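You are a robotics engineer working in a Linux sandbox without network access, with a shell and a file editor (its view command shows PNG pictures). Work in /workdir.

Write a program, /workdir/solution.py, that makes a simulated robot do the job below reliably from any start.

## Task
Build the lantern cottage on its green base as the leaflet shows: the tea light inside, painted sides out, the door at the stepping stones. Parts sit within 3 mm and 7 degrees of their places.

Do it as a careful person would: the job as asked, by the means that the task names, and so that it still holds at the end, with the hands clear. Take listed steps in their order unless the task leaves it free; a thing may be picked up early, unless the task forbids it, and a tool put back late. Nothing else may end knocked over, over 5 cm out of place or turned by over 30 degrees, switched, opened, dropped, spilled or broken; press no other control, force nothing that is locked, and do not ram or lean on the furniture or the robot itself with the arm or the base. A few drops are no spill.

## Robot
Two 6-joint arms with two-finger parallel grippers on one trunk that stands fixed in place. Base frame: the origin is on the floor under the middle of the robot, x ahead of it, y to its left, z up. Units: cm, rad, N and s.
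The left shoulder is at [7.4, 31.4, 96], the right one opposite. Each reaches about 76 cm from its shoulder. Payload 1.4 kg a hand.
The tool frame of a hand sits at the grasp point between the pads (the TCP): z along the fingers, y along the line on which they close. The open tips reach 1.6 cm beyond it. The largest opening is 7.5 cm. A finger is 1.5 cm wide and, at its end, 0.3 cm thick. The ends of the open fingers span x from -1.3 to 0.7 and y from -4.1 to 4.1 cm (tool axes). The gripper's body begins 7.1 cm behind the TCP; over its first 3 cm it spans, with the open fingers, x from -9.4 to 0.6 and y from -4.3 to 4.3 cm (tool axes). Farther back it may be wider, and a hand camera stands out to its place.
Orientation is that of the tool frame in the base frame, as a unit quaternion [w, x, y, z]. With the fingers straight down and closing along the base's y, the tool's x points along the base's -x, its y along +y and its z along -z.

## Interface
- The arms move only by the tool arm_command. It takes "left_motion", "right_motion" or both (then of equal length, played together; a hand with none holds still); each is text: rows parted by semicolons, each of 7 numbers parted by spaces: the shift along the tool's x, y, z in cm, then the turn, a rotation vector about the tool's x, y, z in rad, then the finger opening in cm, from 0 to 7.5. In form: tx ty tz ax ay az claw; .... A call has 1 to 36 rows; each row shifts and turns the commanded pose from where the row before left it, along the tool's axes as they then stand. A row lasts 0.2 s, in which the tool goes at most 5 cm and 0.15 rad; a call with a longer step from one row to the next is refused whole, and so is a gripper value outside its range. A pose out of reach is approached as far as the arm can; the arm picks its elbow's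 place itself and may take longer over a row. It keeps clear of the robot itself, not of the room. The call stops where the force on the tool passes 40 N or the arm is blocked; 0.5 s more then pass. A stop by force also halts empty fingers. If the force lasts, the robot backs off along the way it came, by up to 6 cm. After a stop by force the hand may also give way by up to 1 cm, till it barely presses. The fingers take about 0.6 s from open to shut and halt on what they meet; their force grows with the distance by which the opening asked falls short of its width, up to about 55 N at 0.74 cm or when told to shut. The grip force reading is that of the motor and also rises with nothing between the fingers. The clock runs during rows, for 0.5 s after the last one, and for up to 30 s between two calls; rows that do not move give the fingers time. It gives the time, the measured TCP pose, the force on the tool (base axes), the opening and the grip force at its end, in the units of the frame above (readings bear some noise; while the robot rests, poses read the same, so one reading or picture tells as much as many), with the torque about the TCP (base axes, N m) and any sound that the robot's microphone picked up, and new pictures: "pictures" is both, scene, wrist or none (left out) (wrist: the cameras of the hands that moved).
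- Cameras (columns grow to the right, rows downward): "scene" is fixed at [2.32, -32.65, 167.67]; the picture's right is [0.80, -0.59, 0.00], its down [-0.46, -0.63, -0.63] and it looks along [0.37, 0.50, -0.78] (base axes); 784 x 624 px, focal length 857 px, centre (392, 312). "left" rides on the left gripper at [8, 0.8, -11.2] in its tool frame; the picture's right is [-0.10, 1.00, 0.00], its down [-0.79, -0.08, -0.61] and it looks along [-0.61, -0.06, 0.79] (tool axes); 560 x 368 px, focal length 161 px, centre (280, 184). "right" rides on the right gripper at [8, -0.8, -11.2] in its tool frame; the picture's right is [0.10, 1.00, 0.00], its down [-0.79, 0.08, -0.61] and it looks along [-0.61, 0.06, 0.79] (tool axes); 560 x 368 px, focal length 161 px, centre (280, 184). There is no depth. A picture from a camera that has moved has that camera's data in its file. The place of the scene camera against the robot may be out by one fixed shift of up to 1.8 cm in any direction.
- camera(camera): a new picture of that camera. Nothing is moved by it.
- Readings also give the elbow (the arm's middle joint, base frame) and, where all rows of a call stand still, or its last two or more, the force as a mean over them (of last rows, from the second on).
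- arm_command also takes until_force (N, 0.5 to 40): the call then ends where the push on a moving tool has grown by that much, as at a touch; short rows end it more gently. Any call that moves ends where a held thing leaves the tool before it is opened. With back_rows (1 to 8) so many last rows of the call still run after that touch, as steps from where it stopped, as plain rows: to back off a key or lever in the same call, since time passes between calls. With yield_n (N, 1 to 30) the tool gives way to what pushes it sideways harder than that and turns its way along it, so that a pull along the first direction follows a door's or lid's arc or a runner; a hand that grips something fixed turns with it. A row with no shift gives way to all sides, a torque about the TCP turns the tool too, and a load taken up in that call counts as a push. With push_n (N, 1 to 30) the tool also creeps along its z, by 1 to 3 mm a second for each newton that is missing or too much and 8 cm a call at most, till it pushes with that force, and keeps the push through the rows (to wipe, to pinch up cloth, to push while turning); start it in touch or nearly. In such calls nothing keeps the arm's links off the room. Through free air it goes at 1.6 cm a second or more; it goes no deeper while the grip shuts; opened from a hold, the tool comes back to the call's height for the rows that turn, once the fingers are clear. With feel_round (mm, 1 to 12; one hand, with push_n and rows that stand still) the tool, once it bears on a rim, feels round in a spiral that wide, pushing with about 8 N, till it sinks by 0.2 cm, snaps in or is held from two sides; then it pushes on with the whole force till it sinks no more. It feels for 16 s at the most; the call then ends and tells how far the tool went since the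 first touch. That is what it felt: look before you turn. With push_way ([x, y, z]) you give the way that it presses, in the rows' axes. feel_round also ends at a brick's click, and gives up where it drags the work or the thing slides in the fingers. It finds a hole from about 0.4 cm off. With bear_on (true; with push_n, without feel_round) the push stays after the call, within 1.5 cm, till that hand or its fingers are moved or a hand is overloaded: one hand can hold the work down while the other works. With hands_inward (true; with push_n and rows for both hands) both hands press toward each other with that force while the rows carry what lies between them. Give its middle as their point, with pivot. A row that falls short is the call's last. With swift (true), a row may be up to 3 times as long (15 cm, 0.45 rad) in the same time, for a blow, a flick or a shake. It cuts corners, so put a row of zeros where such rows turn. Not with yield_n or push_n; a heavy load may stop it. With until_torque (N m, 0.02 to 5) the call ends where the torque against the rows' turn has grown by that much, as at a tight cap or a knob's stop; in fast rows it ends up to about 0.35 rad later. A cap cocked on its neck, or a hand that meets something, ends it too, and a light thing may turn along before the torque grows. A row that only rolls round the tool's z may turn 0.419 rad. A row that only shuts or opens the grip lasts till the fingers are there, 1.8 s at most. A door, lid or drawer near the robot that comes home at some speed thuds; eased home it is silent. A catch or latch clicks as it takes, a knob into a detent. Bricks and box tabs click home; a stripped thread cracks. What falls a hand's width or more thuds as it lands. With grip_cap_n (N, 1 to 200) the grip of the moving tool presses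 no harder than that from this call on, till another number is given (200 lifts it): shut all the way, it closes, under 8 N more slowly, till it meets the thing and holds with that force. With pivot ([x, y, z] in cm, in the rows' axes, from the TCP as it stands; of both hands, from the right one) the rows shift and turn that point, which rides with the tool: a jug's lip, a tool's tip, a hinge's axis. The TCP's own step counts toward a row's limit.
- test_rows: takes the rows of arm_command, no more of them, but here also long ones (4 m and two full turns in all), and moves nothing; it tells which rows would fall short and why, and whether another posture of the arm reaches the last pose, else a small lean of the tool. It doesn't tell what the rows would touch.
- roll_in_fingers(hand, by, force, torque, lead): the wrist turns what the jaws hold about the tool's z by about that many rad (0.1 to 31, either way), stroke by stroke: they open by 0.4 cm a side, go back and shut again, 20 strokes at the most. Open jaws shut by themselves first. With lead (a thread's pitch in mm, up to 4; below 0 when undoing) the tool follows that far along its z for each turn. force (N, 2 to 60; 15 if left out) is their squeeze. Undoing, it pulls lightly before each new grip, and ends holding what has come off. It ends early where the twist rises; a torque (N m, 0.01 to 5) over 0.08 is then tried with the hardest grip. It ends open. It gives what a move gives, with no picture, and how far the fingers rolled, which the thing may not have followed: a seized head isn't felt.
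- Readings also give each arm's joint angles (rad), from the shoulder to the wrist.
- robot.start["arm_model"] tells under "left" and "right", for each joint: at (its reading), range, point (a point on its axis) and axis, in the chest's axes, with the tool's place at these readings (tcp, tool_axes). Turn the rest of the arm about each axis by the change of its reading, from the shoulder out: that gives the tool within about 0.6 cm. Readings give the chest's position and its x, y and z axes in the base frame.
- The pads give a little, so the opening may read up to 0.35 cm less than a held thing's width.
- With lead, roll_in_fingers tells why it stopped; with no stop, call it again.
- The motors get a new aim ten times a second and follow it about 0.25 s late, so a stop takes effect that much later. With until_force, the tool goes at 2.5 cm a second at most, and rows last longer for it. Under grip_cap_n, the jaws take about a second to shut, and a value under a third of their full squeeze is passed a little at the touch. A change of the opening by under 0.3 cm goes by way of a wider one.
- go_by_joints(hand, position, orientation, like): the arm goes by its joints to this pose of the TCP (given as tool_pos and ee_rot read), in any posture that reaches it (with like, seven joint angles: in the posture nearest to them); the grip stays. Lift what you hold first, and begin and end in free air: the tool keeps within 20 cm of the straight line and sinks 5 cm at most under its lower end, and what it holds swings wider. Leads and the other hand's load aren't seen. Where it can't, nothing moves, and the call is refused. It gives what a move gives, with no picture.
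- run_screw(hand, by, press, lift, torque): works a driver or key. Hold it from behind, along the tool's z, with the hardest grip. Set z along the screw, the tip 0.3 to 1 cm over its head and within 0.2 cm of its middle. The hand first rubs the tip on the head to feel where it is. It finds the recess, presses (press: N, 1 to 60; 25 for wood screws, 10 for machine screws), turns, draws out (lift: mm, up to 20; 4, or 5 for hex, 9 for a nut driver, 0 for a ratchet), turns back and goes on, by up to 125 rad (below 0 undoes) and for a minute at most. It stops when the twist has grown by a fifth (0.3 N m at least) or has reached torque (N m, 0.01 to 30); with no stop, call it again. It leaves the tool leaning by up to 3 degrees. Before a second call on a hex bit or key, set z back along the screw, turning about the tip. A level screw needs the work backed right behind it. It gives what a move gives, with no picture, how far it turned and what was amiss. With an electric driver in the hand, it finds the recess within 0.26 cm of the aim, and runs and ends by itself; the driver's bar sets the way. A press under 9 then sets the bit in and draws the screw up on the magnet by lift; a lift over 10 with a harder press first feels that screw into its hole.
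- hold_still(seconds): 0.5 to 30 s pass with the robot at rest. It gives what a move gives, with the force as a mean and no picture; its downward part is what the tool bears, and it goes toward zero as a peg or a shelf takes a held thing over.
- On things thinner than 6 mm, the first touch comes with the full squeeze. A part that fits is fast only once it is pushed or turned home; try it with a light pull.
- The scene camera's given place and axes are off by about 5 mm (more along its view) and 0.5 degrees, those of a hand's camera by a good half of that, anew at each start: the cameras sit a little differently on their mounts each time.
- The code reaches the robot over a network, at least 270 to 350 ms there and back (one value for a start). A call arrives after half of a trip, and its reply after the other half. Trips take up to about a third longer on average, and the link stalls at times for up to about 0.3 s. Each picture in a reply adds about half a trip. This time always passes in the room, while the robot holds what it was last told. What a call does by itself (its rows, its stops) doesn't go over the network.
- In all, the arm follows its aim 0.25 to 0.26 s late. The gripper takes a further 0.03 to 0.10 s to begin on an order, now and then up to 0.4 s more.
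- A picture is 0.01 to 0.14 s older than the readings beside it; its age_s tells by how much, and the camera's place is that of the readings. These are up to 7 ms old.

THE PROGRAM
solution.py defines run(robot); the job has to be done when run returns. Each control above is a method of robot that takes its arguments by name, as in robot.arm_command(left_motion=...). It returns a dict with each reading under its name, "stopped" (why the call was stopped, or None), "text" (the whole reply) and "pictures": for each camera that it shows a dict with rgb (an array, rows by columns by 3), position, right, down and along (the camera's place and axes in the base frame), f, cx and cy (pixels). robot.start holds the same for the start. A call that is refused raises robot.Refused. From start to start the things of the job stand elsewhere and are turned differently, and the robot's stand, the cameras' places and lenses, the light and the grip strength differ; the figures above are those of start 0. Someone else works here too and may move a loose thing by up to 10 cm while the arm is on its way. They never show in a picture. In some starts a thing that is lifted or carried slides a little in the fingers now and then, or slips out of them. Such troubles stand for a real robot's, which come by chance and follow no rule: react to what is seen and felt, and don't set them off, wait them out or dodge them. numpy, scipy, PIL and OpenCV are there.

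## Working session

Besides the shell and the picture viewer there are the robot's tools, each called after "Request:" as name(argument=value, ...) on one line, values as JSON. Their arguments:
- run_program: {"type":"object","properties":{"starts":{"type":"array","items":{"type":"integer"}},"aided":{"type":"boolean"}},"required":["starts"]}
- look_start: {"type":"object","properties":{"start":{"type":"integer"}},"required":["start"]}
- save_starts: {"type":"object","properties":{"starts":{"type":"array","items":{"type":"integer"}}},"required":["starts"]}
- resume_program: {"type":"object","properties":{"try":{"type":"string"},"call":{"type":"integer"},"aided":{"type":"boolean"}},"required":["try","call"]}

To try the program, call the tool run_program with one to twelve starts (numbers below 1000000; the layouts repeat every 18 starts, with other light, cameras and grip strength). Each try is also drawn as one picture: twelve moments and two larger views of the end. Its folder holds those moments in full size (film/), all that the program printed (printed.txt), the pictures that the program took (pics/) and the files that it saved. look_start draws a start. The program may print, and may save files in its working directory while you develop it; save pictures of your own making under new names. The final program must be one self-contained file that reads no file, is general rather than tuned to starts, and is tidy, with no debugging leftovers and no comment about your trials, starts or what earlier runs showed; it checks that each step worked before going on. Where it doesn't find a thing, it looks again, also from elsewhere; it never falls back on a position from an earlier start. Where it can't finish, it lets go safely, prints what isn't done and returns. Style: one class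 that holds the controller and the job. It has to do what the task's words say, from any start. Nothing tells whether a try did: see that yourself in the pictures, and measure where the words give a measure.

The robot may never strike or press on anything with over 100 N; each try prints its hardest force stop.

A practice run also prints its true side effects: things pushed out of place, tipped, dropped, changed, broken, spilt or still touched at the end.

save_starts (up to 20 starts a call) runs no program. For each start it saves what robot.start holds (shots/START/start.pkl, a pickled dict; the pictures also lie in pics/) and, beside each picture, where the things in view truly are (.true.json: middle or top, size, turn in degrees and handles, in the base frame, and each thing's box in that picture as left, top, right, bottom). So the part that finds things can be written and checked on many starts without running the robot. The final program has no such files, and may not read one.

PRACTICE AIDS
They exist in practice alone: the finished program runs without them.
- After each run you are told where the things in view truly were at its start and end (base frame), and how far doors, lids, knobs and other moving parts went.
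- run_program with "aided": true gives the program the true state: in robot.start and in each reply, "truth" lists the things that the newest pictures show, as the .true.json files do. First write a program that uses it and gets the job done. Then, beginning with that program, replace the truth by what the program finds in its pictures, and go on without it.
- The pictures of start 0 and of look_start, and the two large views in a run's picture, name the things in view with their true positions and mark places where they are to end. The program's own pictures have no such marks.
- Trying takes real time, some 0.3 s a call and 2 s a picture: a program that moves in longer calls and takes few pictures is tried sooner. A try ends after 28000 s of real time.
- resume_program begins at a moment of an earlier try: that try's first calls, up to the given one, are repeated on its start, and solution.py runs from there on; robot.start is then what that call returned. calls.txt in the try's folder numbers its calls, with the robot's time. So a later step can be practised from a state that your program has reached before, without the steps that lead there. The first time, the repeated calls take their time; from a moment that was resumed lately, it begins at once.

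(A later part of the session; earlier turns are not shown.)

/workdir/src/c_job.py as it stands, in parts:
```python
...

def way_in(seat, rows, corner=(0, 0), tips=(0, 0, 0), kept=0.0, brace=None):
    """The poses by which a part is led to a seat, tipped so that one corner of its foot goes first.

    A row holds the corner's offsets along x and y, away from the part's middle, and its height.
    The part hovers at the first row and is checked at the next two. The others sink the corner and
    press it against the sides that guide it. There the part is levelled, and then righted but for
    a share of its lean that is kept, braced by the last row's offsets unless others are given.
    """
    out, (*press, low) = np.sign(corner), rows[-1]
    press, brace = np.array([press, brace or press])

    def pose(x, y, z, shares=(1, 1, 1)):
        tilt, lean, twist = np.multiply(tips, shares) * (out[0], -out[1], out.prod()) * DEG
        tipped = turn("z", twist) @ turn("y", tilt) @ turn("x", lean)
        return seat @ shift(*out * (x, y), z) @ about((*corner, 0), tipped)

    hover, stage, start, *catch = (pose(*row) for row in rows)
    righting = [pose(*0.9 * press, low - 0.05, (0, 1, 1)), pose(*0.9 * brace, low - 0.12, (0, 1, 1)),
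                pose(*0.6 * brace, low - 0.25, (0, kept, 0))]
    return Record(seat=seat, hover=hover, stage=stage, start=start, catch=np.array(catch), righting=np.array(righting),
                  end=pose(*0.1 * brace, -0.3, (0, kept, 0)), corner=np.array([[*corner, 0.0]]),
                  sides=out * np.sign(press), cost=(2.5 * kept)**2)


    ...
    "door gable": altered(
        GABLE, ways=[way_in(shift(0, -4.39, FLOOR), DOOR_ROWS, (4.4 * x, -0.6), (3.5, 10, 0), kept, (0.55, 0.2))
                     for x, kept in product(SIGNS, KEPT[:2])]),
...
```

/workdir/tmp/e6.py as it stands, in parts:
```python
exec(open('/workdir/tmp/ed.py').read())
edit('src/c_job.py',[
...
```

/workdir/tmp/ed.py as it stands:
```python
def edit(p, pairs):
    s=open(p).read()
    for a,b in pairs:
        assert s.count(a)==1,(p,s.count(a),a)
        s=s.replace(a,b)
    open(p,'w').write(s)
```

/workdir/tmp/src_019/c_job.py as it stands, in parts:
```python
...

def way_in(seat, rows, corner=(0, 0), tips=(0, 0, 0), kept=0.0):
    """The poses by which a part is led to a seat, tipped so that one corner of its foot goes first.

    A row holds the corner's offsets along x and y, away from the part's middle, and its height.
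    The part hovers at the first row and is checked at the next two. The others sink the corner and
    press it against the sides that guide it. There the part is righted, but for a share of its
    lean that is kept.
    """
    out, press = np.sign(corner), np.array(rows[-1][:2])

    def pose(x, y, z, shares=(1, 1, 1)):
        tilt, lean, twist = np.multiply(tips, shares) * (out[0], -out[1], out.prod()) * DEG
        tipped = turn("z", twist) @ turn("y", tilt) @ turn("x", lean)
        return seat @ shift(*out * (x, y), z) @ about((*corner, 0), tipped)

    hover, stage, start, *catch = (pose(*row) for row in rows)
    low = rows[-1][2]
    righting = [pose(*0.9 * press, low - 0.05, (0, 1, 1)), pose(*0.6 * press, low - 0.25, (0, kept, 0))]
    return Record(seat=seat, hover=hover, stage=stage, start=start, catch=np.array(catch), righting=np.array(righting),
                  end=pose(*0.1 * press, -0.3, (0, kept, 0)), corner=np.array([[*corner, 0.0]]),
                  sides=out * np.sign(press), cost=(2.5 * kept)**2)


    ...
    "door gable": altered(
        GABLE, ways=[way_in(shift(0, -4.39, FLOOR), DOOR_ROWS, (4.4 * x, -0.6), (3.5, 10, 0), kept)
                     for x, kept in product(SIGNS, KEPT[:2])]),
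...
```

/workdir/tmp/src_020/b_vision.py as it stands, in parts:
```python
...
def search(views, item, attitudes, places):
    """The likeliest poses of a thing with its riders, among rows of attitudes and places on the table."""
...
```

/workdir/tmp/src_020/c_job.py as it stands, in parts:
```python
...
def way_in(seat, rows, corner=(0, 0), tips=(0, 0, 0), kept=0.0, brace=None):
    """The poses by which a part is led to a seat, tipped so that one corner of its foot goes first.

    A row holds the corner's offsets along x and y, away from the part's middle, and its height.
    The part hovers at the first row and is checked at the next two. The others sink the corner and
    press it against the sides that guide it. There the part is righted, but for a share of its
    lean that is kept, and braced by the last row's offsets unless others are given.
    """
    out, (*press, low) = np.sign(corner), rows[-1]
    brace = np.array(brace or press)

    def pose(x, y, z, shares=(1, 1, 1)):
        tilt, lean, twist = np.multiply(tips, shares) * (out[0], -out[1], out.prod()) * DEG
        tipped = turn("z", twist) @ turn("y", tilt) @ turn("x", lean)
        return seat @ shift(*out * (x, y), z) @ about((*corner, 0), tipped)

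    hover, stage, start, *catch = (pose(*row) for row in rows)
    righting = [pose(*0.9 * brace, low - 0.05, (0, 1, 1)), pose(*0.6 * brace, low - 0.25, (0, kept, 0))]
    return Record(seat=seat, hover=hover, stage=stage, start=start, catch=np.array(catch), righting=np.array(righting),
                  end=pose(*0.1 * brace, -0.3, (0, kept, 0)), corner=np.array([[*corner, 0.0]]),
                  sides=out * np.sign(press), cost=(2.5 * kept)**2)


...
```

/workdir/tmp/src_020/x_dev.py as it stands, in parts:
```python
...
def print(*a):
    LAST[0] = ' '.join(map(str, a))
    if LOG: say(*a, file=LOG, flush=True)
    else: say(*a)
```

Request:
run_program(starts=[69,59,78,82,79,70,85,86,87,88,89,90], aided=true)

```text
start 69: the program ran to its end; ended at 640 s after 320 calls; force stops 0; side effects: lc front is still touched; picture: runs/022_start69/film.png
truly, at the start (base frame, cm): cottage base middle [43.6, -5.8, 76.1], turned 89.0 degrees; door gable middle [57.1, 10.8, 80.0], turned -89.0 degrees; cottage wall middle [50.1, 10.7, 77.7], turned -89.0 degrees; window gable middle [56.2, -24.8, 80.0], turned -91.0 degrees; cottage wall middle [49.2, -24.6, 77.7], turned -91.0 degrees; cottage roof middle [39.2, 17.6, 78.5], turned -155.0 degrees; chimney middle [38.0, -19.5, 75.4], turned 6.0 degrees; electric tea light middle [31.3, -30.6, 75.8], turned -68.0 degrees; slotted stand middle [52.7, -24.7, 74.8], turned -91.0 degrees; slotted stand middle [53.6, 10.7, 74.8], turned -89.0 degrees
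truly, at the end (base frame, cm): cottage base middle [43.6, -5.8, 76.1], turned 89.0 degrees; door gable middle [46.8, -7.8, 84.1], turned 89.0 degrees; cottage wall middle [42.1, -11.6, 78.2], turned -1.0 degrees; window gable middle [37.9, -7.6, 80.5], turned -91.0 degrees; cottage wall middle [42.3, -4.0, 78.2], turned 179.0 degrees; cottage roof middle [39.2, 17.6, 78.5], turned -155.0 degrees; chimney middle [38.0, -19.5, 75.4], turned 6.0 degrees; electric tea light middle [42.3, -7.8, 77.0], turned -11.0 degrees; slotted stand middle [52.7, -24.7, 74.8], turned -91.0 degrees; slotted stand middle [53.3, 10.8, 74.8], turned -90.0 degrees; leaflet middle [74.5, -0.8, 87.3], turned -96.0 degrees
truly, parts that move: door lever turns from 0 (shut) to 40 (open) degrees: -0 at the start, -0 to -0 on the way, -0 at the end
done A ok high high | B ok x ok | D ok ok ok | C high high high wall 1468 cpu 134

start 59: the program ran to its end; ended at 370 s after 175 calls; force stops 0; side effects: lc front is still touched; picture: runs/022_start59/film.png
truly, at the start (base frame, cm): cottage base middle [47.2, 13.5, 76.1], turned 91.0 degrees; door gable middle [52.0, 35.6, 80.0], turned -69.0 degrees; cottage wall middle [45.5, 33.1, 77.7], turned -69.0 degrees; window gable middle [59.5, -5.5, 80.0], turned -109.0 degrees; cottage wall middle [52.9, -3.2, 77.7], turned -109.0 degrees; cottage roof middle [46.0, 54.8, 78.5], turned -96.0 degrees; chimney middle [40.7, -21.4, 75.4], turned -129.0 degrees; electric tea light middle [44.2, -7.7, 75.8], turned 155.0 degrees; slotted stand middle [48.7, 34.3, 74.8], turned -69.0 degrees; leaflet middle [69.7, 27.5, 87.3], turned -91.0 degrees; slotted stand middle [56.2, -4.3, 74.8], turned -109.0 degrees
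truly, at the end (base frame, cm): cottage base middle [47.2, 13.5, 76.1], turned 91.0 degrees; door gable middle [51.6, 10.6, 86.1], turned 90.0 degrees; cottage wall middle [45.8, 15.3, 78.2], turned -179.0 degrees; window gable middle [41.5, 11.5, 80.5], turned -89.0 degrees; cottage wall middle [45.9, 7.7, 78.2], turned 1.0 degrees; cottage roof middle [46.0, 54.8, 78.5], turned -96.0 degrees; chimney middle [40.7, -21.4, 75.4], turned -129.0 degrees; electric tea light middle [45.9, 11.6, 77.0], turned 123.0 degrees; slotted stand middle [55.6, -4.2, 74.8], turned -109.0 degrees; leaflet middle [69.7, 27.5, 87.3], turned -91.0 degrees; slotted stand middle [48.4, 34.2, 74.8], turned -70.0 degrees
truly, parts that move: door lever turns from 0 (shut) to 40 (open) degrees: -0 at the start, -0 to -0 on the way, -0 at the end
done A ok ok - | B - ok - | D - - - | C - - - wall 758 cpu 77

start 78: the program ran to its end; ended at 801 s after 389 calls; force stops 0; side effects: lc front is still touched; picture: runs/022_start78/film.png
truly, at the start (base frame, cm): cottage base middle [55.7, 7.6, 76.1], turned -8.0 degrees; door gable middle [57.3, 26.4, 80.0], turned -86.0 degrees; cottage wall middle [50.3, 26.0, 77.7], turned -86.0 degrees; window gable middle [59.1, -10.9, 80.0], turned -87.0 degrees; cottage wall middle [52.1, -11.2, 77.7], turned -87.0 degrees; cottage roof middle [45.9, 45.7, 78.5], turned -146.0 degrees; chimney middle [54.6, -21.8, 75.4], turned -105.0 degrees; electric tea light middle [38.7, -8.5, 75.8], turned 24.0 degrees; door lever middle [13.9, 62.2, 102.1], turned to -0.0 degrees (shut 0.0, open 40.0); slotted stand middle [53.8, 26.2, 74.8], turned -86.0 degrees; door middle [-15.0, 62.2, 99.9], turned to 0.0 degrees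 (shut 0.0, open 100.0)
truly, at the end (base frame, cm): cottage base middle [55.7, 7.6, 76.1], turned -8.0 degrees; door gable middle [53.2, 4.7, 83.9], turned -8.0 degrees; cottage wall middle [57.6, 8.6, 78.2], turned 82.0 degrees; window gable middle [54.5, 13.5, 80.5], turned 172.0 degrees; cottage wall middle [50.1, 9.7, 78.2], turned -99.0 degrees; cottage roof middle [45.9, 45.7, 78.5], turned -146.0 degrees; chimney middle [42.0, -1.1, 75.4], turned -99.0 degrees; electric tea light middle [54.0, 9.1, 77.0], turned -15.0 degrees; slotted stand middle [55.6, -11.1, 74.8], turned -88.0 degrees; slotted stand middle [53.3, 26.2, 74.8], turned -87.0 degrees; leaflet middle [79.6, 5.7, 87.3], turned -87.0 degrees
truly, parts that move: door lever turns from 0 (shut) to 40 (open) degrees: -0 at the start, -0 to -0 on the way, -0 at the end; door turns from 0 (shut) to 100 (open) degrees: 0 at the start, 0 to 0 on the way, 0 at the end
done A ok ok ok | B x high x | D high high x | C high high high wall 1672 cpu 157

start 82: the program ran to its end; ended at 676 s after 339 calls; force stops 0; side effects: lc front is still touched; picture: runs/022_start82/film.png
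truly, at the start (base frame, cm): cottage base middle [45.4, 2.5, 76.1], turned 100.0 degrees; door gable middle [55.3, 21.4, 80.0], turned -83.0 degrees; cottage wall middle [48.3, 20.6, 77.7], turned -83.0 degrees; window gable middle [53.7, -20.4, 80.0], turned -84.0 degrees; cottage wall middle [46.7, -21.1, 77.7], turned -84.0 degrees; cottage roof middle [41.9, 37.8, 78.5], turned -62.0 degrees; chimney middle [57.5, -10.0, 75.4], turned 174.0 degrees; electric tea light middle [37.2, -19.4, 75.8], turned 150.0 degrees; slotted stand middle [51.8, 21.0, 74.8], turned -83.0 degrees; slotted stand middle [50.2, -20.7, 74.8], turned -84.0 degrees
truly, at the end (base frame, cm): cottage base middle [45.4, 2.5, 76.1], turned 100.0 degrees; door gable middle [48.8, 1.2, 84.1], turned 100.0 degrees; cottage wall middle [43.7, 4.0, 78.2], turned -170.0 degrees; window gable middle [40.1, -0.4, 80.5], turned -80.0 degrees; cottage wall middle [45.1, -3.5, 78.2], turned 10.0 degrees; cottage roof middle [41.9, 37.8, 78.5], turned -62.0 degrees; chimney middle [57.5, -10.0, 75.4], turned 174.0 degrees; electric tea light middle [44.5, 0.3, 77.0], turned -171.0 degrees; slotted stand middle [51.6, 21.0, 74.8], turned -84.0 degrees; leaflet middle [73.7, -0.9, 87.3], turned -94.0 degrees; slotted stand middle [50.1, -20.8, 74.8], turned -84.0 degrees
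truly, parts that move: door lever turns from 0 (shut) to 40 (open) degrees: -0 at the start, -0 to -0 on the way, -0 at the end
done A ok ok ok | B ~x x ~ok | D x x x | C high high high wall 1370 cpu 133

start 79: the program ran to its end; ended at 721 s after 345 calls; force stops 0; side effects: lc front is still touched; picture: runs/022_start79/film.png
truly, at the start (base frame, cm): cottage base middle [49.2, 4.1, 76.1], turned 91.0 degrees; door gable middle [51.7, 23.2, 80.0], turned -89.0 degrees; cottage wall middle [44.7, 23.1, 77.7], turned -89.0 degrees; window gable middle [54.8, -16.4, 80.0], turned -100.0 degrees; cottage wall middle [47.9, -15.2, 77.7], turned -100.0 degrees; cottage roof middle [37.2, 39.8, 78.5], turned 138.0 degrees; chimney middle [48.9, -30.6, 75.4], turned -91.0 degrees; electric tea light middle [34.4, -9.9, 75.8], turned -36.0 degrees; slotted stand middle [51.3, -15.8, 74.8], turned -100.0 degrees; leaflet middle [71.4, -5.5, 87.3], turned -84.0 degrees; slotted stand middle [48.2, 23.1, 74.8], turned -89.0 degrees
truly, at the end (base frame, cm): cottage base middle [49.2, 4.1, 76.1], turned 91.0 degrees; door gable middle [52.2, 2.2, 84.0], turned 91.0 degrees; cottage wall middle [47.9, -1.8, 78.2], turned 1.0 degrees; window gable middle [43.5, 2.1, 80.5], turned -89.0 degrees; cottage wall middle [47.8, 5.9, 78.3], turned -179.0 degrees; cottage roof middle [44.7, 39.7, 78.5], turned 137.0 degrees; chimney middle [48.9, -30.6, 75.4], turned -91.0 degrees; electric tea light middle [48.1, 2.0, 77.0], turned -35.0 degrees; leaflet middle [71.4, -5.5, 87.3], turned -84.0 degrees; slotted stand middle [51.3, -15.8, 74.8], turned -100.0 degrees; slotted stand middle [48.2, 23.1, 74.8], turned -89.0 degrees
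truly, parts that move: door lever turns from 0 (shut) to 40 (open) degrees: -0 at the start, -0 to -0 on the way, -0 at the end
done A ok ok ok | B x ok ok | D ok x ok | C high ok high wall 1550 cpu 168

start 70: the program ran to its end; ended at 611 s after 286 calls; force stops 0; side effects: lc front is still touched; picture: runs/022_start70/film.png
truly, at the start (base frame, cm): cottage base middle [48.6, 5.3, 76.1], turned -23.0 degrees; door gable middle [55.3, 27.0, 80.0], turned -95.0 degrees; cottage wall middle [48.4, 27.6, 77.7], turned -95.0 degrees; window gable middle [56.4, -17.2, 80.0], turned -118.0 degrees; cottage wall middle [50.2, -13.9, 77.7], turned -118.0 degrees; cottage roof middle [38.6, 42.7, 78.5], turned -36.0 degrees; chimney middle [40.6, -11.3, 75.4], turned 26.0 degrees; electric tea light middle [31.9, -2.6, 75.8], turned -119.0 degrees; slotted stand middle [53.3, -15.5, 74.8], turned -118.0 degrees; slotted stand middle [51.8, 27.3, 74.8], turned -95.0 degrees; leaflet middle [73.0, 9.5, 87.3], turned -92.0 degrees
truly, at the end (base frame, cm): cottage base middle [48.6, 5.3, 76.1], turned -23.0 degrees; door gable middle [45.6, 3.2, 84.1], turned -24.0 degrees; cottage wall middle [50.8, 5.8, 78.2], turned 67.0 degrees; window gable middle [49.0, 11.3, 80.5], turned 157.0 degrees; cottage wall middle [43.8, 8.8, 78.2], turned -114.0 degrees; cottage roof middle [38.6, 42.7, 78.5], turned -36.0 degrees; chimney middle [40.6, -11.3, 75.4], turned 26.0 degrees; electric tea light middle [47.3, 7.1, 77.0], turned 98.0 degrees; slotted stand middle [52.9, -15.5, 74.8], turned -118.0 degrees; slotted stand middle [51.7, 27.3, 74.8], turned -94.0 degrees; leaflet middle [73.0, 9.5, 87.3], turned -92.0 degrees
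truly, parts that move: door lever turns from 0 (shut) to 40 (open) degrees: -0 at the start, -0 to -0 on the way, -0 at the end
done A ok ok ok | B ok ok ok | D ok ok ok | C ok ok ok wall 1277 cpu 125

start 85: the program ran to its end; ended at 684 s after 320 calls; force stops 0; side effects: lc front is still touched; picture: runs/022_start85/film.png
truly, at the start (base frame, cm): cottage base middle [53.6, 11.3, 76.1], turned -87.0 degrees; door gable middle [56.2, 34.3, 80.0], turned -97.0 degrees; cottage wall middle [49.2, 35.1, 77.7], turned -97.0 degrees; window gable middle [59.3, -10.9, 80.0], turned -91.0 degrees; cottage wall middle [52.3, -10.8, 77.7], turned -91.0 degrees; cottage roof middle [37.9, 45.0, 78.5], turned -161.0 degrees; chimney middle [37.4, 3.2, 75.4], turned -25.0 degrees; electric tea light middle [41.1, -15.1, 75.8], turned -125.0 degrees; slotted stand middle [52.7, 34.7, 74.8], turned -97.0 degrees
truly, at the end (base frame, cm): cottage base middle [53.6, 11.3, 76.1], turned -87.0 degrees; door gable middle [50.4, 13.4, 83.9], turned -87.0 degrees; cottage wall middle [54.6, 17.2, 78.2], turned -177.0 degrees; window gable middle [59.2, 13.6, 80.5], turned 93.0 degrees; cottage wall middle [55.0, 9.6, 78.2], turned 3.0 degrees; cottage roof middle [37.9, 45.0, 78.5], turned -161.0 degrees; chimney middle [37.4, 3.2, 75.4], turned -25.0 degrees; electric tea light middle [54.7, 13.3, 77.0], turned -60.0 degrees; leaflet middle [74.7, 9.7, 87.3], turned -86.0 degrees; slotted stand middle [52.5, 34.8, 74.8], turned -96.0 degrees; slotted stand middle [55.4, -10.8, 74.8], turned -91.0 degrees
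truly, parts that move: door lever turns from 0 (shut) to 40 (open) degrees: -0 at the start, -0 to -0 on the way, -0 at the end
done A ok ok ~ok | B ok ~ok ok | D ok ok ok | C ok ok ok wall 1420 cpu 125

start 86: the program ran to its end; ended at 669 s after 313 calls; force stops 0; side effects: lc front is still touched; picture: runs/022_start86/film.png
truly, at the start (base frame, cm): cottage base middle [48.6, 9.4, 76.1], turned 176.0 degrees; door gable middle [53.5, 28.4, 80.0], turned -113.0 degrees; cottage wall middle [47.1, 31.1, 77.7], turned -113.0 degrees; window gable middle [55.9, -10.6, 80.0], turned -110.0 degrees; cottage wall middle [49.3, -8.3, 77.7], turned -110.0 degrees; cottage roof middle [59.0, 48.4, 78.5], turned -69.0 degrees; chimney middle [35.5, -8.8, 75.4], turned 39.0 degrees; electric tea light middle [43.9, -24.6, 75.8], turned 18.0 degrees; door lever middle [13.9, 62.2, 102.1], turned to -0.0 degrees (shut 0.0, open 40.0); slotted stand middle [52.6, -9.4, 74.8], turned -110.0 degrees; slotted stand middle [50.3, 29.8, 74.8], turned -113.0 degrees; door middle [-15.0, 62.2, 99.9], turned to 0.0 degrees (shut 0.0, open 100.0)
truly, at the end (base frame, cm): cottage base middle [48.6, 9.4, 76.1], turned 176.0 degrees; door gable middle [50.9, 12.5, 83.9], turned 176.0 degrees; cottage wall middle [54.3, 7.7, 78.2], turned 86.0 degrees; window gable middle [50.3, 3.6, 80.5], turned -4.0 degrees; cottage wall middle [46.8, 8.2, 78.2], turned -94.0 degrees; cottage roof middle [59.0, 48.4, 78.5], turned -69.0 degrees; chimney middle [35.5, -8.8, 75.4], turned 39.0 degrees; electric tea light middle [50.6, 8.0, 77.0], turned 68.0 degrees; slotted stand middle [50.4, 29.8, 74.8], turned -113.0 degrees; slotted stand middle [52.3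, -9.4, 74.8], turned -110.0 degrees; leaflet middle [81.6, 3.9, 87.3], turned -91.0 degrees
truly, parts that move: door lever turns from 0 (shut) to 40 (open) degrees: -0 at the start, -0 to -0 on the way, -0 at the end; door turns from 0 (shut) to 100 (open) degrees: 0 at the start, 0 to 0 on the way, 0 at the end
done A ok ok ok | B ok ok ok | D ok ok ok | C ok ok ok wall 1389 cpu 127

start 87: the program ran to its end; ended at 729 s after 354 calls; force stops 0; side effects: lc front is still touched; picture: runs/022_start87/film.png
truly, at the start (base frame, cm): cottage base middle [43.6, -5.8, 76.1], turned 89.0 degrees; door gable middle [57.1, 10.8, 80.0], turned -89.0 degrees; cottage wall middle [50.1, 10.7, 77.7], turned -89.0 degrees; window gable middle [56.2, -24.8, 80.0], turned -91.0 degrees; cottage wall middle [49.2, -24.6, 77.7], turned -91.0 degrees; cottage roof middle [39.2, 17.6, 78.5], turned -155.0 degrees; chimney middle [38.0, -19.5, 75.4], turned 6.0 degrees; electric tea light middle [31.3, -30.6, 75.8], turned -68.0 degrees; slotted stand middle [53.6, 10.7, 74.8], turned -89.0 degrees; slotted stand middle [52.7, -24.7, 74.8], turned -91.0 degrees
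truly, at the end (base frame, cm): cottage base middle [43.5, -5.8, 76.1], turned 89.0 degrees; door gable middle [48.1, -7.1, 85.2], turned 88.0 degrees; cottage wall middle [42.1, -11.5, 78.2], turned -1.0 degrees; window gable middle [37.8, -7.7, 80.5], turned -91.0 degrees; cottage wall middle [42.3, -4.0, 78.2], turned 179.0 degrees; cottage roof middle [39.2, 17.6, 78.5], turned -155.0 degrees; chimney middle [38.0, -19.5, 75.4], turned 6.0 degrees; electric tea light middle [42.2, -7.7, 77.0], turned -130.0 degrees; slotted stand middle [52.6, -24.7, 74.8], turned -91.0 degrees; slotted stand middle [53.1, 10.8, 74.8], turned -90.0 degrees; leaflet middle [74.5, -0.8, 87.3], turned -96.0 degrees
truly, parts that move: door lever turns from 0 (shut) to 40 (open) degrees: -0 at the start, -0 to -0 on the way, -0 at the end
done A ~ok high ok | B x ok x | D x x high | C high ~high high wall 1587 cpu 156

start 88: the program ran to its end; ended at 772 s after 367 calls; force stops 0; side effects: lc front is still touched; picture: runs/022_start88/film.png
truly, at the start (base frame, cm): cottage base middle [48.6, 5.3, 76.1], turned -23.0 degrees; door gable middle [55.3, 27.0, 80.0], turned -95.0 degrees; cottage wall middle [48.4, 27.6, 77.7], turned -95.0 degrees; window gable middle [56.4, -17.2, 80.0], turned -118.0 degrees; cottage wall middle [50.2, -13.9, 77.7], turned -118.0 degrees; cottage roof middle [38.6, 42.7, 78.5], turned -36.0 degrees; chimney middle [40.6, -11.3, 75.4], turned 26.0 degrees; electric tea light middle [31.9, -2.6, 75.8], turned -119.0 degrees; slotted stand middle [53.3, -15.5, 74.8], turned -118.0 degrees; slotted stand middle [51.8, 27.3, 74.8], turned -95.0 degrees; leaflet middle [73.0, 9.5, 87.3], turned -92.0 degrees
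truly, at the end (base frame, cm): cottage base middle [48.6, 5.3, 76.1], turned -23.0 degrees; door gable middle [45.5, 3.1, 84.0], turned -24.0 degrees; cottage wall middle [50.8, 5.8, 78.2], turned 66.0 degrees; window gable middle [49.1, 11.3, 80.5], turned 157.0 degrees; cottage wall middle [43.8, 8.8, 78.2], turned -114.0 degrees; cottage roof middle [38.6, 42.7, 78.5], turned -36.0 degrees; chimney middle [40.6, -11.3, 75.4], turned 26.0 degrees; electric tea light middle [47.4, 7.2, 77.0], turned 128.0 degrees; slotted stand middle [52.9, -15.4, 74.8], turned -117.0 degrees; slotted stand middle [51.8, 27.3, 74.8], turned -94.0 degrees; leaflet middle [73.0, 9.5, 87.3], turned -92.0 degrees
truly, parts that move: door lever turns from 0 (shut) to 40 (open) degrees: -0 at the start, -0 to -0 on the way, -0 at the end
done A ok ok ok | B ok ok ok | D ok ok ok | C ok ok ok wall 1628 cpu 147

start 89: the program ran to its end; ended at 686 s after 337 calls; force stops 0; side effects: lc front is still touched; picture: runs/022_start89/film.png
truly, at the start (base frame, cm): cottage base middle [44.3, 15.1, 76.1], turned 94.0 degrees; door gable middle [61.0, 39.9, 80.0], turned -90.0 degrees; cottage wall middle [54.0, 40.0, 77.7], turned -90.0 degrees; window gable middle [59.4, -4.3, 80.0], turned -96.0 degrees; cottage wall middle [52.5, -3.6, 77.7], turned -96.0 degrees; cottage roof middle [53.1, 56.5, 78.5], turned 176.0 degrees; chimney middle [40.3, -13.8, 75.4], turned 5.0 degrees; electric tea light middle [39.6, -3.7, 75.8], turned 119.0 degrees; slotted stand middle [57.5, 40.0, 74.8], turned -90.0 degrees; slotted stand middle [56.0, -4.0, 74.8], turned -96.0 degrees; leaflet middle [76.7, 23.4, 87.3], turned -89.0 degrees
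truly, at the end (base frame, cm): cottage base middle [44.3, 15.1, 76.1], turned 94.0 degrees; door gable middle [48.7, 13.8, 85.3], turned 94.0 degrees; cottage wall middle [43.4, 9.2, 78.2], turned 4.0 degrees; window gable middle [38.7, 12.8, 80.5], turned -86.0 degrees; cottage wall middle [42.8, 16.8, 78.2], turned -176.0 degrees; cottage roof middle [53.1, 56.5, 78.5], turned 176.0 degrees; chimney middle [40.3, -13.8, 75.4], turned 5.0 degrees; electric tea light middle [43.3, 13.0, 77.0], turned -56.0 degrees; slotted stand middle [55.0, -4.0, 74.8], turned -96.0 degrees; leaflet middle [76.7, 23.4, 87.3], turned -89.0 degrees; slotted stand middle [57.1, 40.0, 74.8], turned -91.0 degrees
truly, parts that move: door lever turns from 0 (shut) to 40 (open) degrees: -0 at the start, -0 to -0 on the way, -0 at the end
done A ok ok ok | B ~ok ok x | D ok ok ok | C ok high high wall 1456 cpu 128

start 90: the program ran to its end; ended at 582 s after 287 calls; force stops 0; side effects: lc front is still touched; picture: runs/022_start90/film.png
truly, at the start (base frame, cm): cottage base middle [44.3, 15.6, 76.1], turned 101.0 degrees; door gable middle [56.1, 36.3, 80.0], turned -80.0 degrees; cottage wall middle [49.2, 35.1, 77.7], turned -80.0 degrees; window gable middle [54.5, -2.1, 80.0], turned -87.0 degrees; cottage wall middle [47.5, -2.4, 77.7], turned -87.0 degrees; cottage roof middle [43.2, 53.2, 78.5], turned -67.0 degrees; chimney middle [62.2, -0.5, 75.4], turned 0.0 degrees; electric tea light middle [38.0, -7.1, 75.8], turned 29.0 degrees; door lever middle [13.9, 72.2, 102.1], turned to -0.0 degrees (shut 0.0, open 40.0); slotted stand middle [52.6, 35.7, 74.8], turned -80.0 degrees; door middle [-15.0, 72.2, 99.9], turned to 0.0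 degrees (shut 0.0, open 100.0)
truly, at the end (base frame, cm): cottage base middle [44.3, 15.6, 76.1], turned 101.0 degrees; door gable middle [47.8, 14.3, 84.2], turned 101.0 degrees; cottage wall middle [42.7, 17.1, 78.2], turned -169.0 degrees; window gable middle [39.2, 12.6, 80.5], turned -79.0 degrees; cottage wall middle [44.2, 9.6, 78.2], turned 11.0 degrees; cottage roof middle [43.2, 53.2, 78.5], turned -67.0 degrees; chimney middle [62.2, -0.5, 75.4], turned 0.0 degrees; electric tea light middle [43.6, 13.4, 77.0], turned 69.0 degrees; slotted stand middle [50.7, -2.1, 74.8], turned -87.0 degrees; slotted stand middle [52.4, 35.7, 74.8], turned -81.0 degrees; leaflet middle [76.6, 27.7, 87.3], turned -93.0 degrees
truly, parts that move: door lever turns from 0 (shut) to 40 (open) degrees: -0 at the start, -0 to -0 on the way, -0 at the end; door turns from 0 (shut) to 100 (open) degrees: 0 at the start, 0 to 0 on the way, 0 at the end
done A ok ok ok | B ok ok ok | D ok ok ok | C ok ok ok wall 1225 cpu 110
```

```bash
cd /workdir; cat > tmp/var.py <<'EOF'
import re,glob,sys
for d in sorted(glob.glob('/workdir/runs/%s_*'%sys.argv[1])):
    txt=open(d+'/dev.txt').read()
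    for blk in txt.split('VARIANT ')[1:]:
        if blk[0] not in sys.argv[2]: continue
        L=blk.split('\n'); rel=[re.search(r'rel \[([^\]]*)\]',l) for l in L]
        i=next((i for i,l in enumerate(L) if 'caught' in l),None)
        if i is None: print(d[-2:],blk[0],[l for l in L if 'Setback' in l or 'AIM' in l]); continue
        before=[r for r in rel[:i] if r][-1][1].split(); ok='caught True' in L[i]
        after=[r for r in rel[i:] if r]; res='x' if not ok else 'ok' if 'sunk True' in blk else 'HIGH'
        if res!='ok' or len(sys.argv)>3: print(d[-2:],blk[0],L[1].split()[3][0],' '.join(before),'>',after[0][1] if after else '',res)
EOF
python3 tmp/var.py 022 A all; grep -A8 "VARIANT" runs/022_start59/dev.txt | cut -c1-150 | sed -n 1,40p
```

```text
59 A l 0.05 0.12 0.30 9.01 3.93 -0.77 > 0.06 -0.02 0.18 0.10 0.75 0.10 ok
59 A l 0.07 0.19 0.43 9.46 3.77 -0.50 > -0.01 -0.02 0.10 0.14 0.48 0.10 ok
59 A ["Setback: the left arm didn't get through.", "Setback: the left arm didn't get through."]
69 A l 0.02 0.15 0.56 8.37 3.52 -0.89 > 0.01 0.02 0.19 0.41 0.48 -0.16 ok
69 A l 0.01 0.20 0.57 9.04 3.72 -0.62 > -0.06 -0.60 0.84 -0.88 1.33 -0.05 HIGH
69 A l 0.01 0.16 0.58 8.94 3.57 -0.94 > -0.04 -0.54 0.82 -0.77 1.10 -0.23 HIGH
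70 A l 0.06 0.16 0.41 9.16 -4.26 0.28 > -0.04 0.04 -0.00 -0.09 -0.63 -0.02 ok
70 A l 0.05 0.11 0.36 9.15 -4.06 0.43 > -0.04 0.04 0.00 0.03 -0.30 -0.25 ok
70 A l 0.04 0.12 0.21 9.22 -4.32 0.21 > -0.04 0.05 -0.01 0.03 -0.45 -0.15 ok
78 A l -0.01 0.21 0.42 9.30 -4.24 0.23 > -0.09 -0.01 0.01 -0.04 -0.62 0.19 ok
78 A l -0.01 0.24 0.48 9.00 -4.15 0.16 > -0.02 0.05 0.03 -0.01 -0.29 0.10 ok
78 A l -0.03 0.14 0.23 9.15 -4.28 0.19 > -0.06 -0.04 -0.05 0.09 -0.40 0.07 ok
79 A l 0.13 0.15 0.65 8.49 3.77 -0.59 > 0.09 -0.02 0.18 0.07 0.64 -0.33 ok
79 A l 0.12 0.13 0.54 9.27 3.73 -0.44 > -0.02 -0.09 0.16 -0.16 0.74 -0.21 ok
79 A l 0.12 0.18 0.65 9.00 3.41 -0.40 > -0.00 0.06 0.28 0.09 0.20 -0.17 ok
82 A l 0.03 0.13 0.45 8.93 4.12 -0.80 > 0.02 -0.05 0.10 0.18 0.50 0.19 ok
82 A l -0.02 0.08 0.31 8.69 4.24 -0.66 > -0.06 -0.05 -0.01 -0.21 0.60 0.04 ok
82 A l -0.01 0.11 0.51 8.80 4.10 -0.95 > -0.02 0.04 -0.00 -0.17 0.20 0.30 ok
85 A l -0.01 0.11 -0.01 9.34 -4.19 0.12 > 0.05 0.03 -0.05 -0.07 -0.30 -0.02 ok
85 A l -0.03 0.11 -0.04 8.97 -4.67 0.26 > 0.02 0.00 -0.08 -0.07 -0.62 0.28 ok
85 A l 0.01 0.13 -0.00 9.20 -4.45 -0.02 > 0.06 0.03 -0.07 0.04 -0.38 -0.00 ok
86 A l -0.12 0.09 0.01 9.10 -4.77 0.36 > 0.07 0.07 0.04 0.20 0.10 -0.24 ok
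86 A l 0.04 0.17 0.53 9.30 -4.10 0.41 > 0.07 0.08 0.04 0.14 -0.06 -0.38 ok
86 A l -0.00 0.08 0.04 9.02 -4.43 0.39 > 0.07 0.05 0.04 0.13 0.09 -0.03 ok
87 A l 0.01 0.22 0.52 8.98 4.00 -0.53 > -0.08 -0.02 0.09 -0.66 0.57 0.10 ok
87 A l -0.01 0.15 0.52 8.48 3.81 -0.84 > 0.03 -0.32 0.77 -0.80 0.83 0.33 HIGH
87 A l -0.01 0.21 0.54 8.85 3.80 -0.44 > -0.08 0.09 0.19 0.19 0.38 0.14 ok
88 A l 0.02 0.06 0.23 9.02 -4.45 0.79 > -0.05 -0.01 -0.00 0.16 -0.59 0.23 ok
88 A l -0.05 0.19 0.44 9.39 -4.96 0.60 > -0.06 0.04 -0.01 0.34 -0.74 -0.05 ok
88 A l 0.03 0.13 0.35 9.47 -4.60 0.32 > -0.01 0.05 -0.01 0.33 -0.45 0.07 ok
89 A l 0.08 0.18 0.58 9.12 3.69 -0.69 > -0.04 0.03 -0.00 0.03 0.53 0.25 ok
89 A l 0.02 0.19 0.52 9.11 3.85 -0.69 > -0.12 0.02 0.04 0.31 0.77 0.00 ok
89 A l 0.02 0.19 0.58 9.18 4.15 -0.75 > -0.09 0.05 -0.03 0.26 0.74 0.19 ok
90 A l 0.01 0.11 0.36 9.28 3.89 -0.90 > -0.08 0.02 -0.00 -0.19 0.59 0.13 ok
90 A l 0.01 0.10 0.31 9.13 4.16 -0.71 > -0.08 -0.02 0.01 -0.27 0.53 -0.07 ok
90 A l 0.02 0.16 0.46 9.00 4.07 -0.59 > -0.08 -0.01 0.01 0.00 0.45 0.05 ok
VARIANT D
PLACE door gable left way 2 c118
   TEXT left hand out of reach, approached as far as the arm can: row 7 (row 7: joint 4 at its end (1 is at the shoulder); short by 1.7 cm and 0.052 r
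Setback: the left arm didn't get through.
VARIANT C
PLACE door gable left way 2 c120
   TEXT left hand out of reach, approached as far as the arm can: row 1 (row 1: joint 4 at its end (1 is at the shoulder); short by 0.7 cm and 0.017 r
Setback: the left arm didn't get through.
VARIANT A
PLACE door gable left way 2 c121
  look 52 c123 t266 surp [-0.34 0.08 -0.62 0.30 -0.35 0.08] grip [-0.11 0.01 -0.03 -0.04 -0.22 0.05] err [-0.01 -0.01 0.14 -0.25] rel [-0.92 -0.96 3.4
  look 53 c125 t269 surp [-0.05 -0.06 -0.05 -0.14 0.07 -0.06] grip [-0.11 0.01 -0.03 -0.03 -0.24 0.02] err [0.00 -0.03 0.17 -0.32] rel [-0.99 -1.30 1.
  look 54 c127 t272 surp [0.07 -0.02 -0.00 0.06 -0.09 -0.04] grip [-0.11 0.01 -0.02 -0.03 -0.17 -0.01] err [0.01 -0.03 0.18 -0.24] rel [-0.58 -0.67 0.
  look 55 c129 t276 surp [0.05 -0.02 0.04 -0.08 -0.13 -0.06] grip [-0.11 0.01 -0.02 -0.04 -0.21 0.01] err [-0.03 -0.01 0.19 -0.30] rel [0.05 0.12 0.30
   caught True looks 1
  look 56 c132 t282 surp [0.05 0.10 0.25 0.12 0.33 0.13] grip [-0.11 0.00 -0.03 -0.03 -0.22 0.01] err [-0.10 -0.06 0.11 -0.07] rel [0.06 -0.02 0.18 0.
   sunk True
--
VARIANT B
PLACE door gable left way 2 c135
   TEXT left hand out of reach, approached as far as the arm can: row 9 (row 9: joint 4 at its end (1 is at the shoulder); short by 0.5 cm and 0.035 r
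Setback: the left arm didn't get through.
VARIANT D
PLACE door gable left way 2 c136
   TEXT left hand out of reach, approached as far as the arm can: row 6 (row 6: joint 4 at its end (1 is at the shoulder); short by 1.3 cm and 0.087 r
Setback: the left arm didn't get through.
VARIANT C
PLACE door gable left way 2 c137
   TEXT left hand out of reach, approached as far as the arm can: row 6 (row 6: joint 4 at its end (1 is at the shoulder); short by 1.8 cm and 0.07 ra
Setback: the left arm didn't get through.
VARIANT A
PLACE door gable left way 2 c138
  look 58 c140 t299 surp [-0.11 -0.02 -0.11 0.06 -0.05 -0.02] grip [-0.10 0.01 -0.01 -0.02 -0.37 0.03] err [-0.00 0.01 0.19 -0.34] rel [-0.55 -1.07 2.
  look 59 c142 t302 surp [-0.03 0.07 -0.01 0.00 0.11 0.12] grip [-0.11 0.01 -0.03 -0.03 -0.19 0.03] err [-0.05 -0.02 0.20 -0.30] rel [-0.76 -1.28 2.08
  look 60 c144 t305 surp [0.04 0.01 -0.04 -0.02 -0.07 -0.02] grip [-0.11 0.01 -0.03 -0.03 -0.23 0.03] err [-0.05 -0.05 0.19 -0.34] rel [-0.61 -0.31 0.
  look 61 c146 t307 surp [0.01 -0.04 -0.00 -0.05 -0.00 -0.08] grip [-0.11 0.01 -0.03 -0.03 -0.20 0.03] err [-0.04 -0.07 0.16 -0.23] rel [-0.61 -0.85 1
  look 62 c148 t312 surp [0.03 -0.04 0.00 -0.05 -0.03 -0.06] grip [-0.11 0.01 -0.02 -0.04 -0.29 0.00] err [-0.03 0.00 0.16 -0.21] rel [0.07 0.19 0.43 
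   caught True looks 1
  look 63 c151 t318 surp [0.03 0.05 0.16 0.11 0.17 0.13] grip [-0.11 0.00 -0.03 -0.02 -0.25 0.02] err [-0.11 -0.06 0.09 -0.09] rel [-0.01 -0.02 0.10 0
--
```

```bash
cd /workdir && cat > tmp/e1.py <<'EOF'
exec(open('/workdir/tmp/ed.py').read())
edit('/workdir/src/c_job.py',[
("""    press it against the sides that guide it. There the part is levelled, and then righted but for
    a share of its lean that is kept, braced by the last row's offsets unless others are given.
""","""    press it against the sides that guide it. There the part is righted, but for a share of its
    lean that is kept.
"""),
("kept=0.0, brace=None):","kept=0.0):"),
("""    out, (*press, low) = np.sign(corner), rows[-1]
    press, brace = np.array([press, brace or press])
""","""    out, press, low = np.sign(corner), np.array(rows[-1][:2]), rows[-1][2]
"""),
("""    righting = [pose(*0.9 * press, low - 0.05, (0, 1, 1)), pose(*0.9 * brace, low - 0.12, (0, 1, 1)),
                pose(*0.6 * brace, low - 0.25, (0, kept, 0))]
""","""    righting = [pose(*0.9 * press, low - 0.05, (0, 1, 1)), pose(*0.6 * press, low - 0.25, (0, kept, 0))]
"""),
("end=pose(*0.1 * brace,","end=pose(*0.1 * press,"),
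("(3.5, 10, 0), kept, (0.55, 0.2))","(3.5, 10, 0), kept)"),
])
EOF
python3 tmp/e1.py; grep -n brace src/c_job.py; ./build.sh; awk 'length>120' solution.py | wc -l; wc -l solution.py; python3 -m pyflakes solution.py 2>&1 | head; python3 -c "import solution"; cp -r src tmp/src_023; cat tmp/endcheck.py
```

```text
0
1673 solution.py
python3.13: No module named pyflakes
import pickle,sys,glob,numpy as np
IDEAL={'door':[(0,-4.39,80.455,0)],'window':[(0,4.39,80.455,180)],'wall':[(3.8,0,78.21,90),(-3.8,0,78.21,-90)],'light':[(0,0,77.0,None)],'roof':[(0,0,84.25,0)],'chimney':[(0,3.59,89.0,'q')]}
for f in sorted(sum((glob.glob(f'runs/{a}*/log.pkl') for a in sys.argv[1:]),[])):
    log=pickle.load(open(f,'rb')); last={}; base=b0=None
    for nm,kw,r in log:
        tr=r.get('truth') or []
        base=next((t for t in tr if 'base' in t['name']),base); b0=b0 or base
        if base is None: continue
        a=np.radians(base['yaw']); R=np.array([[np.cos(a),-np.sin(a)],[np.sin(a),np.cos(a)]]); o=np.array(base['centre'][:2])+R@(-1.99,1.19)
        for t in tr:
            k=next((k for k in IDEAL if k in t['name'] and 'foot_top_z' in t),None)
            if not k: continue
            p=(np.array(t['centre'][:2])-o)@R; I=min(IDEAL[k],key=lambda I:np.hypot(*(p-I[:2])))
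            e=np.r_[p-I[:2],t['centre'][2]-I[2]]
            if k=='wall' and np.linalg.norm(e)>3: continue
            y=0 if I[3] is None else (t['yaw']-base['yaw']+45)%90-45 if I[3]=='q' else (t['yaw']-base['yaw']-I[3]+180)%360-180
            last[k[:4]+('%+d'%np.sign(I[0]) if k=='wall' else '')]=(np.linalg.norm(e),max(abs(y),t.get('tilt',0)))
    print(f[5:-8],len(last),'base moved %.1f'%np.hypot(*np.subtract(base['centre'],b0['centre'])[:2]),'max %.2f %d'%tuple(np.max(list(last.values()),0)),*['%s %.2f %d'%(k,*v) for k,v in last.items() if v[0]>.2 or v[1]>3])
```

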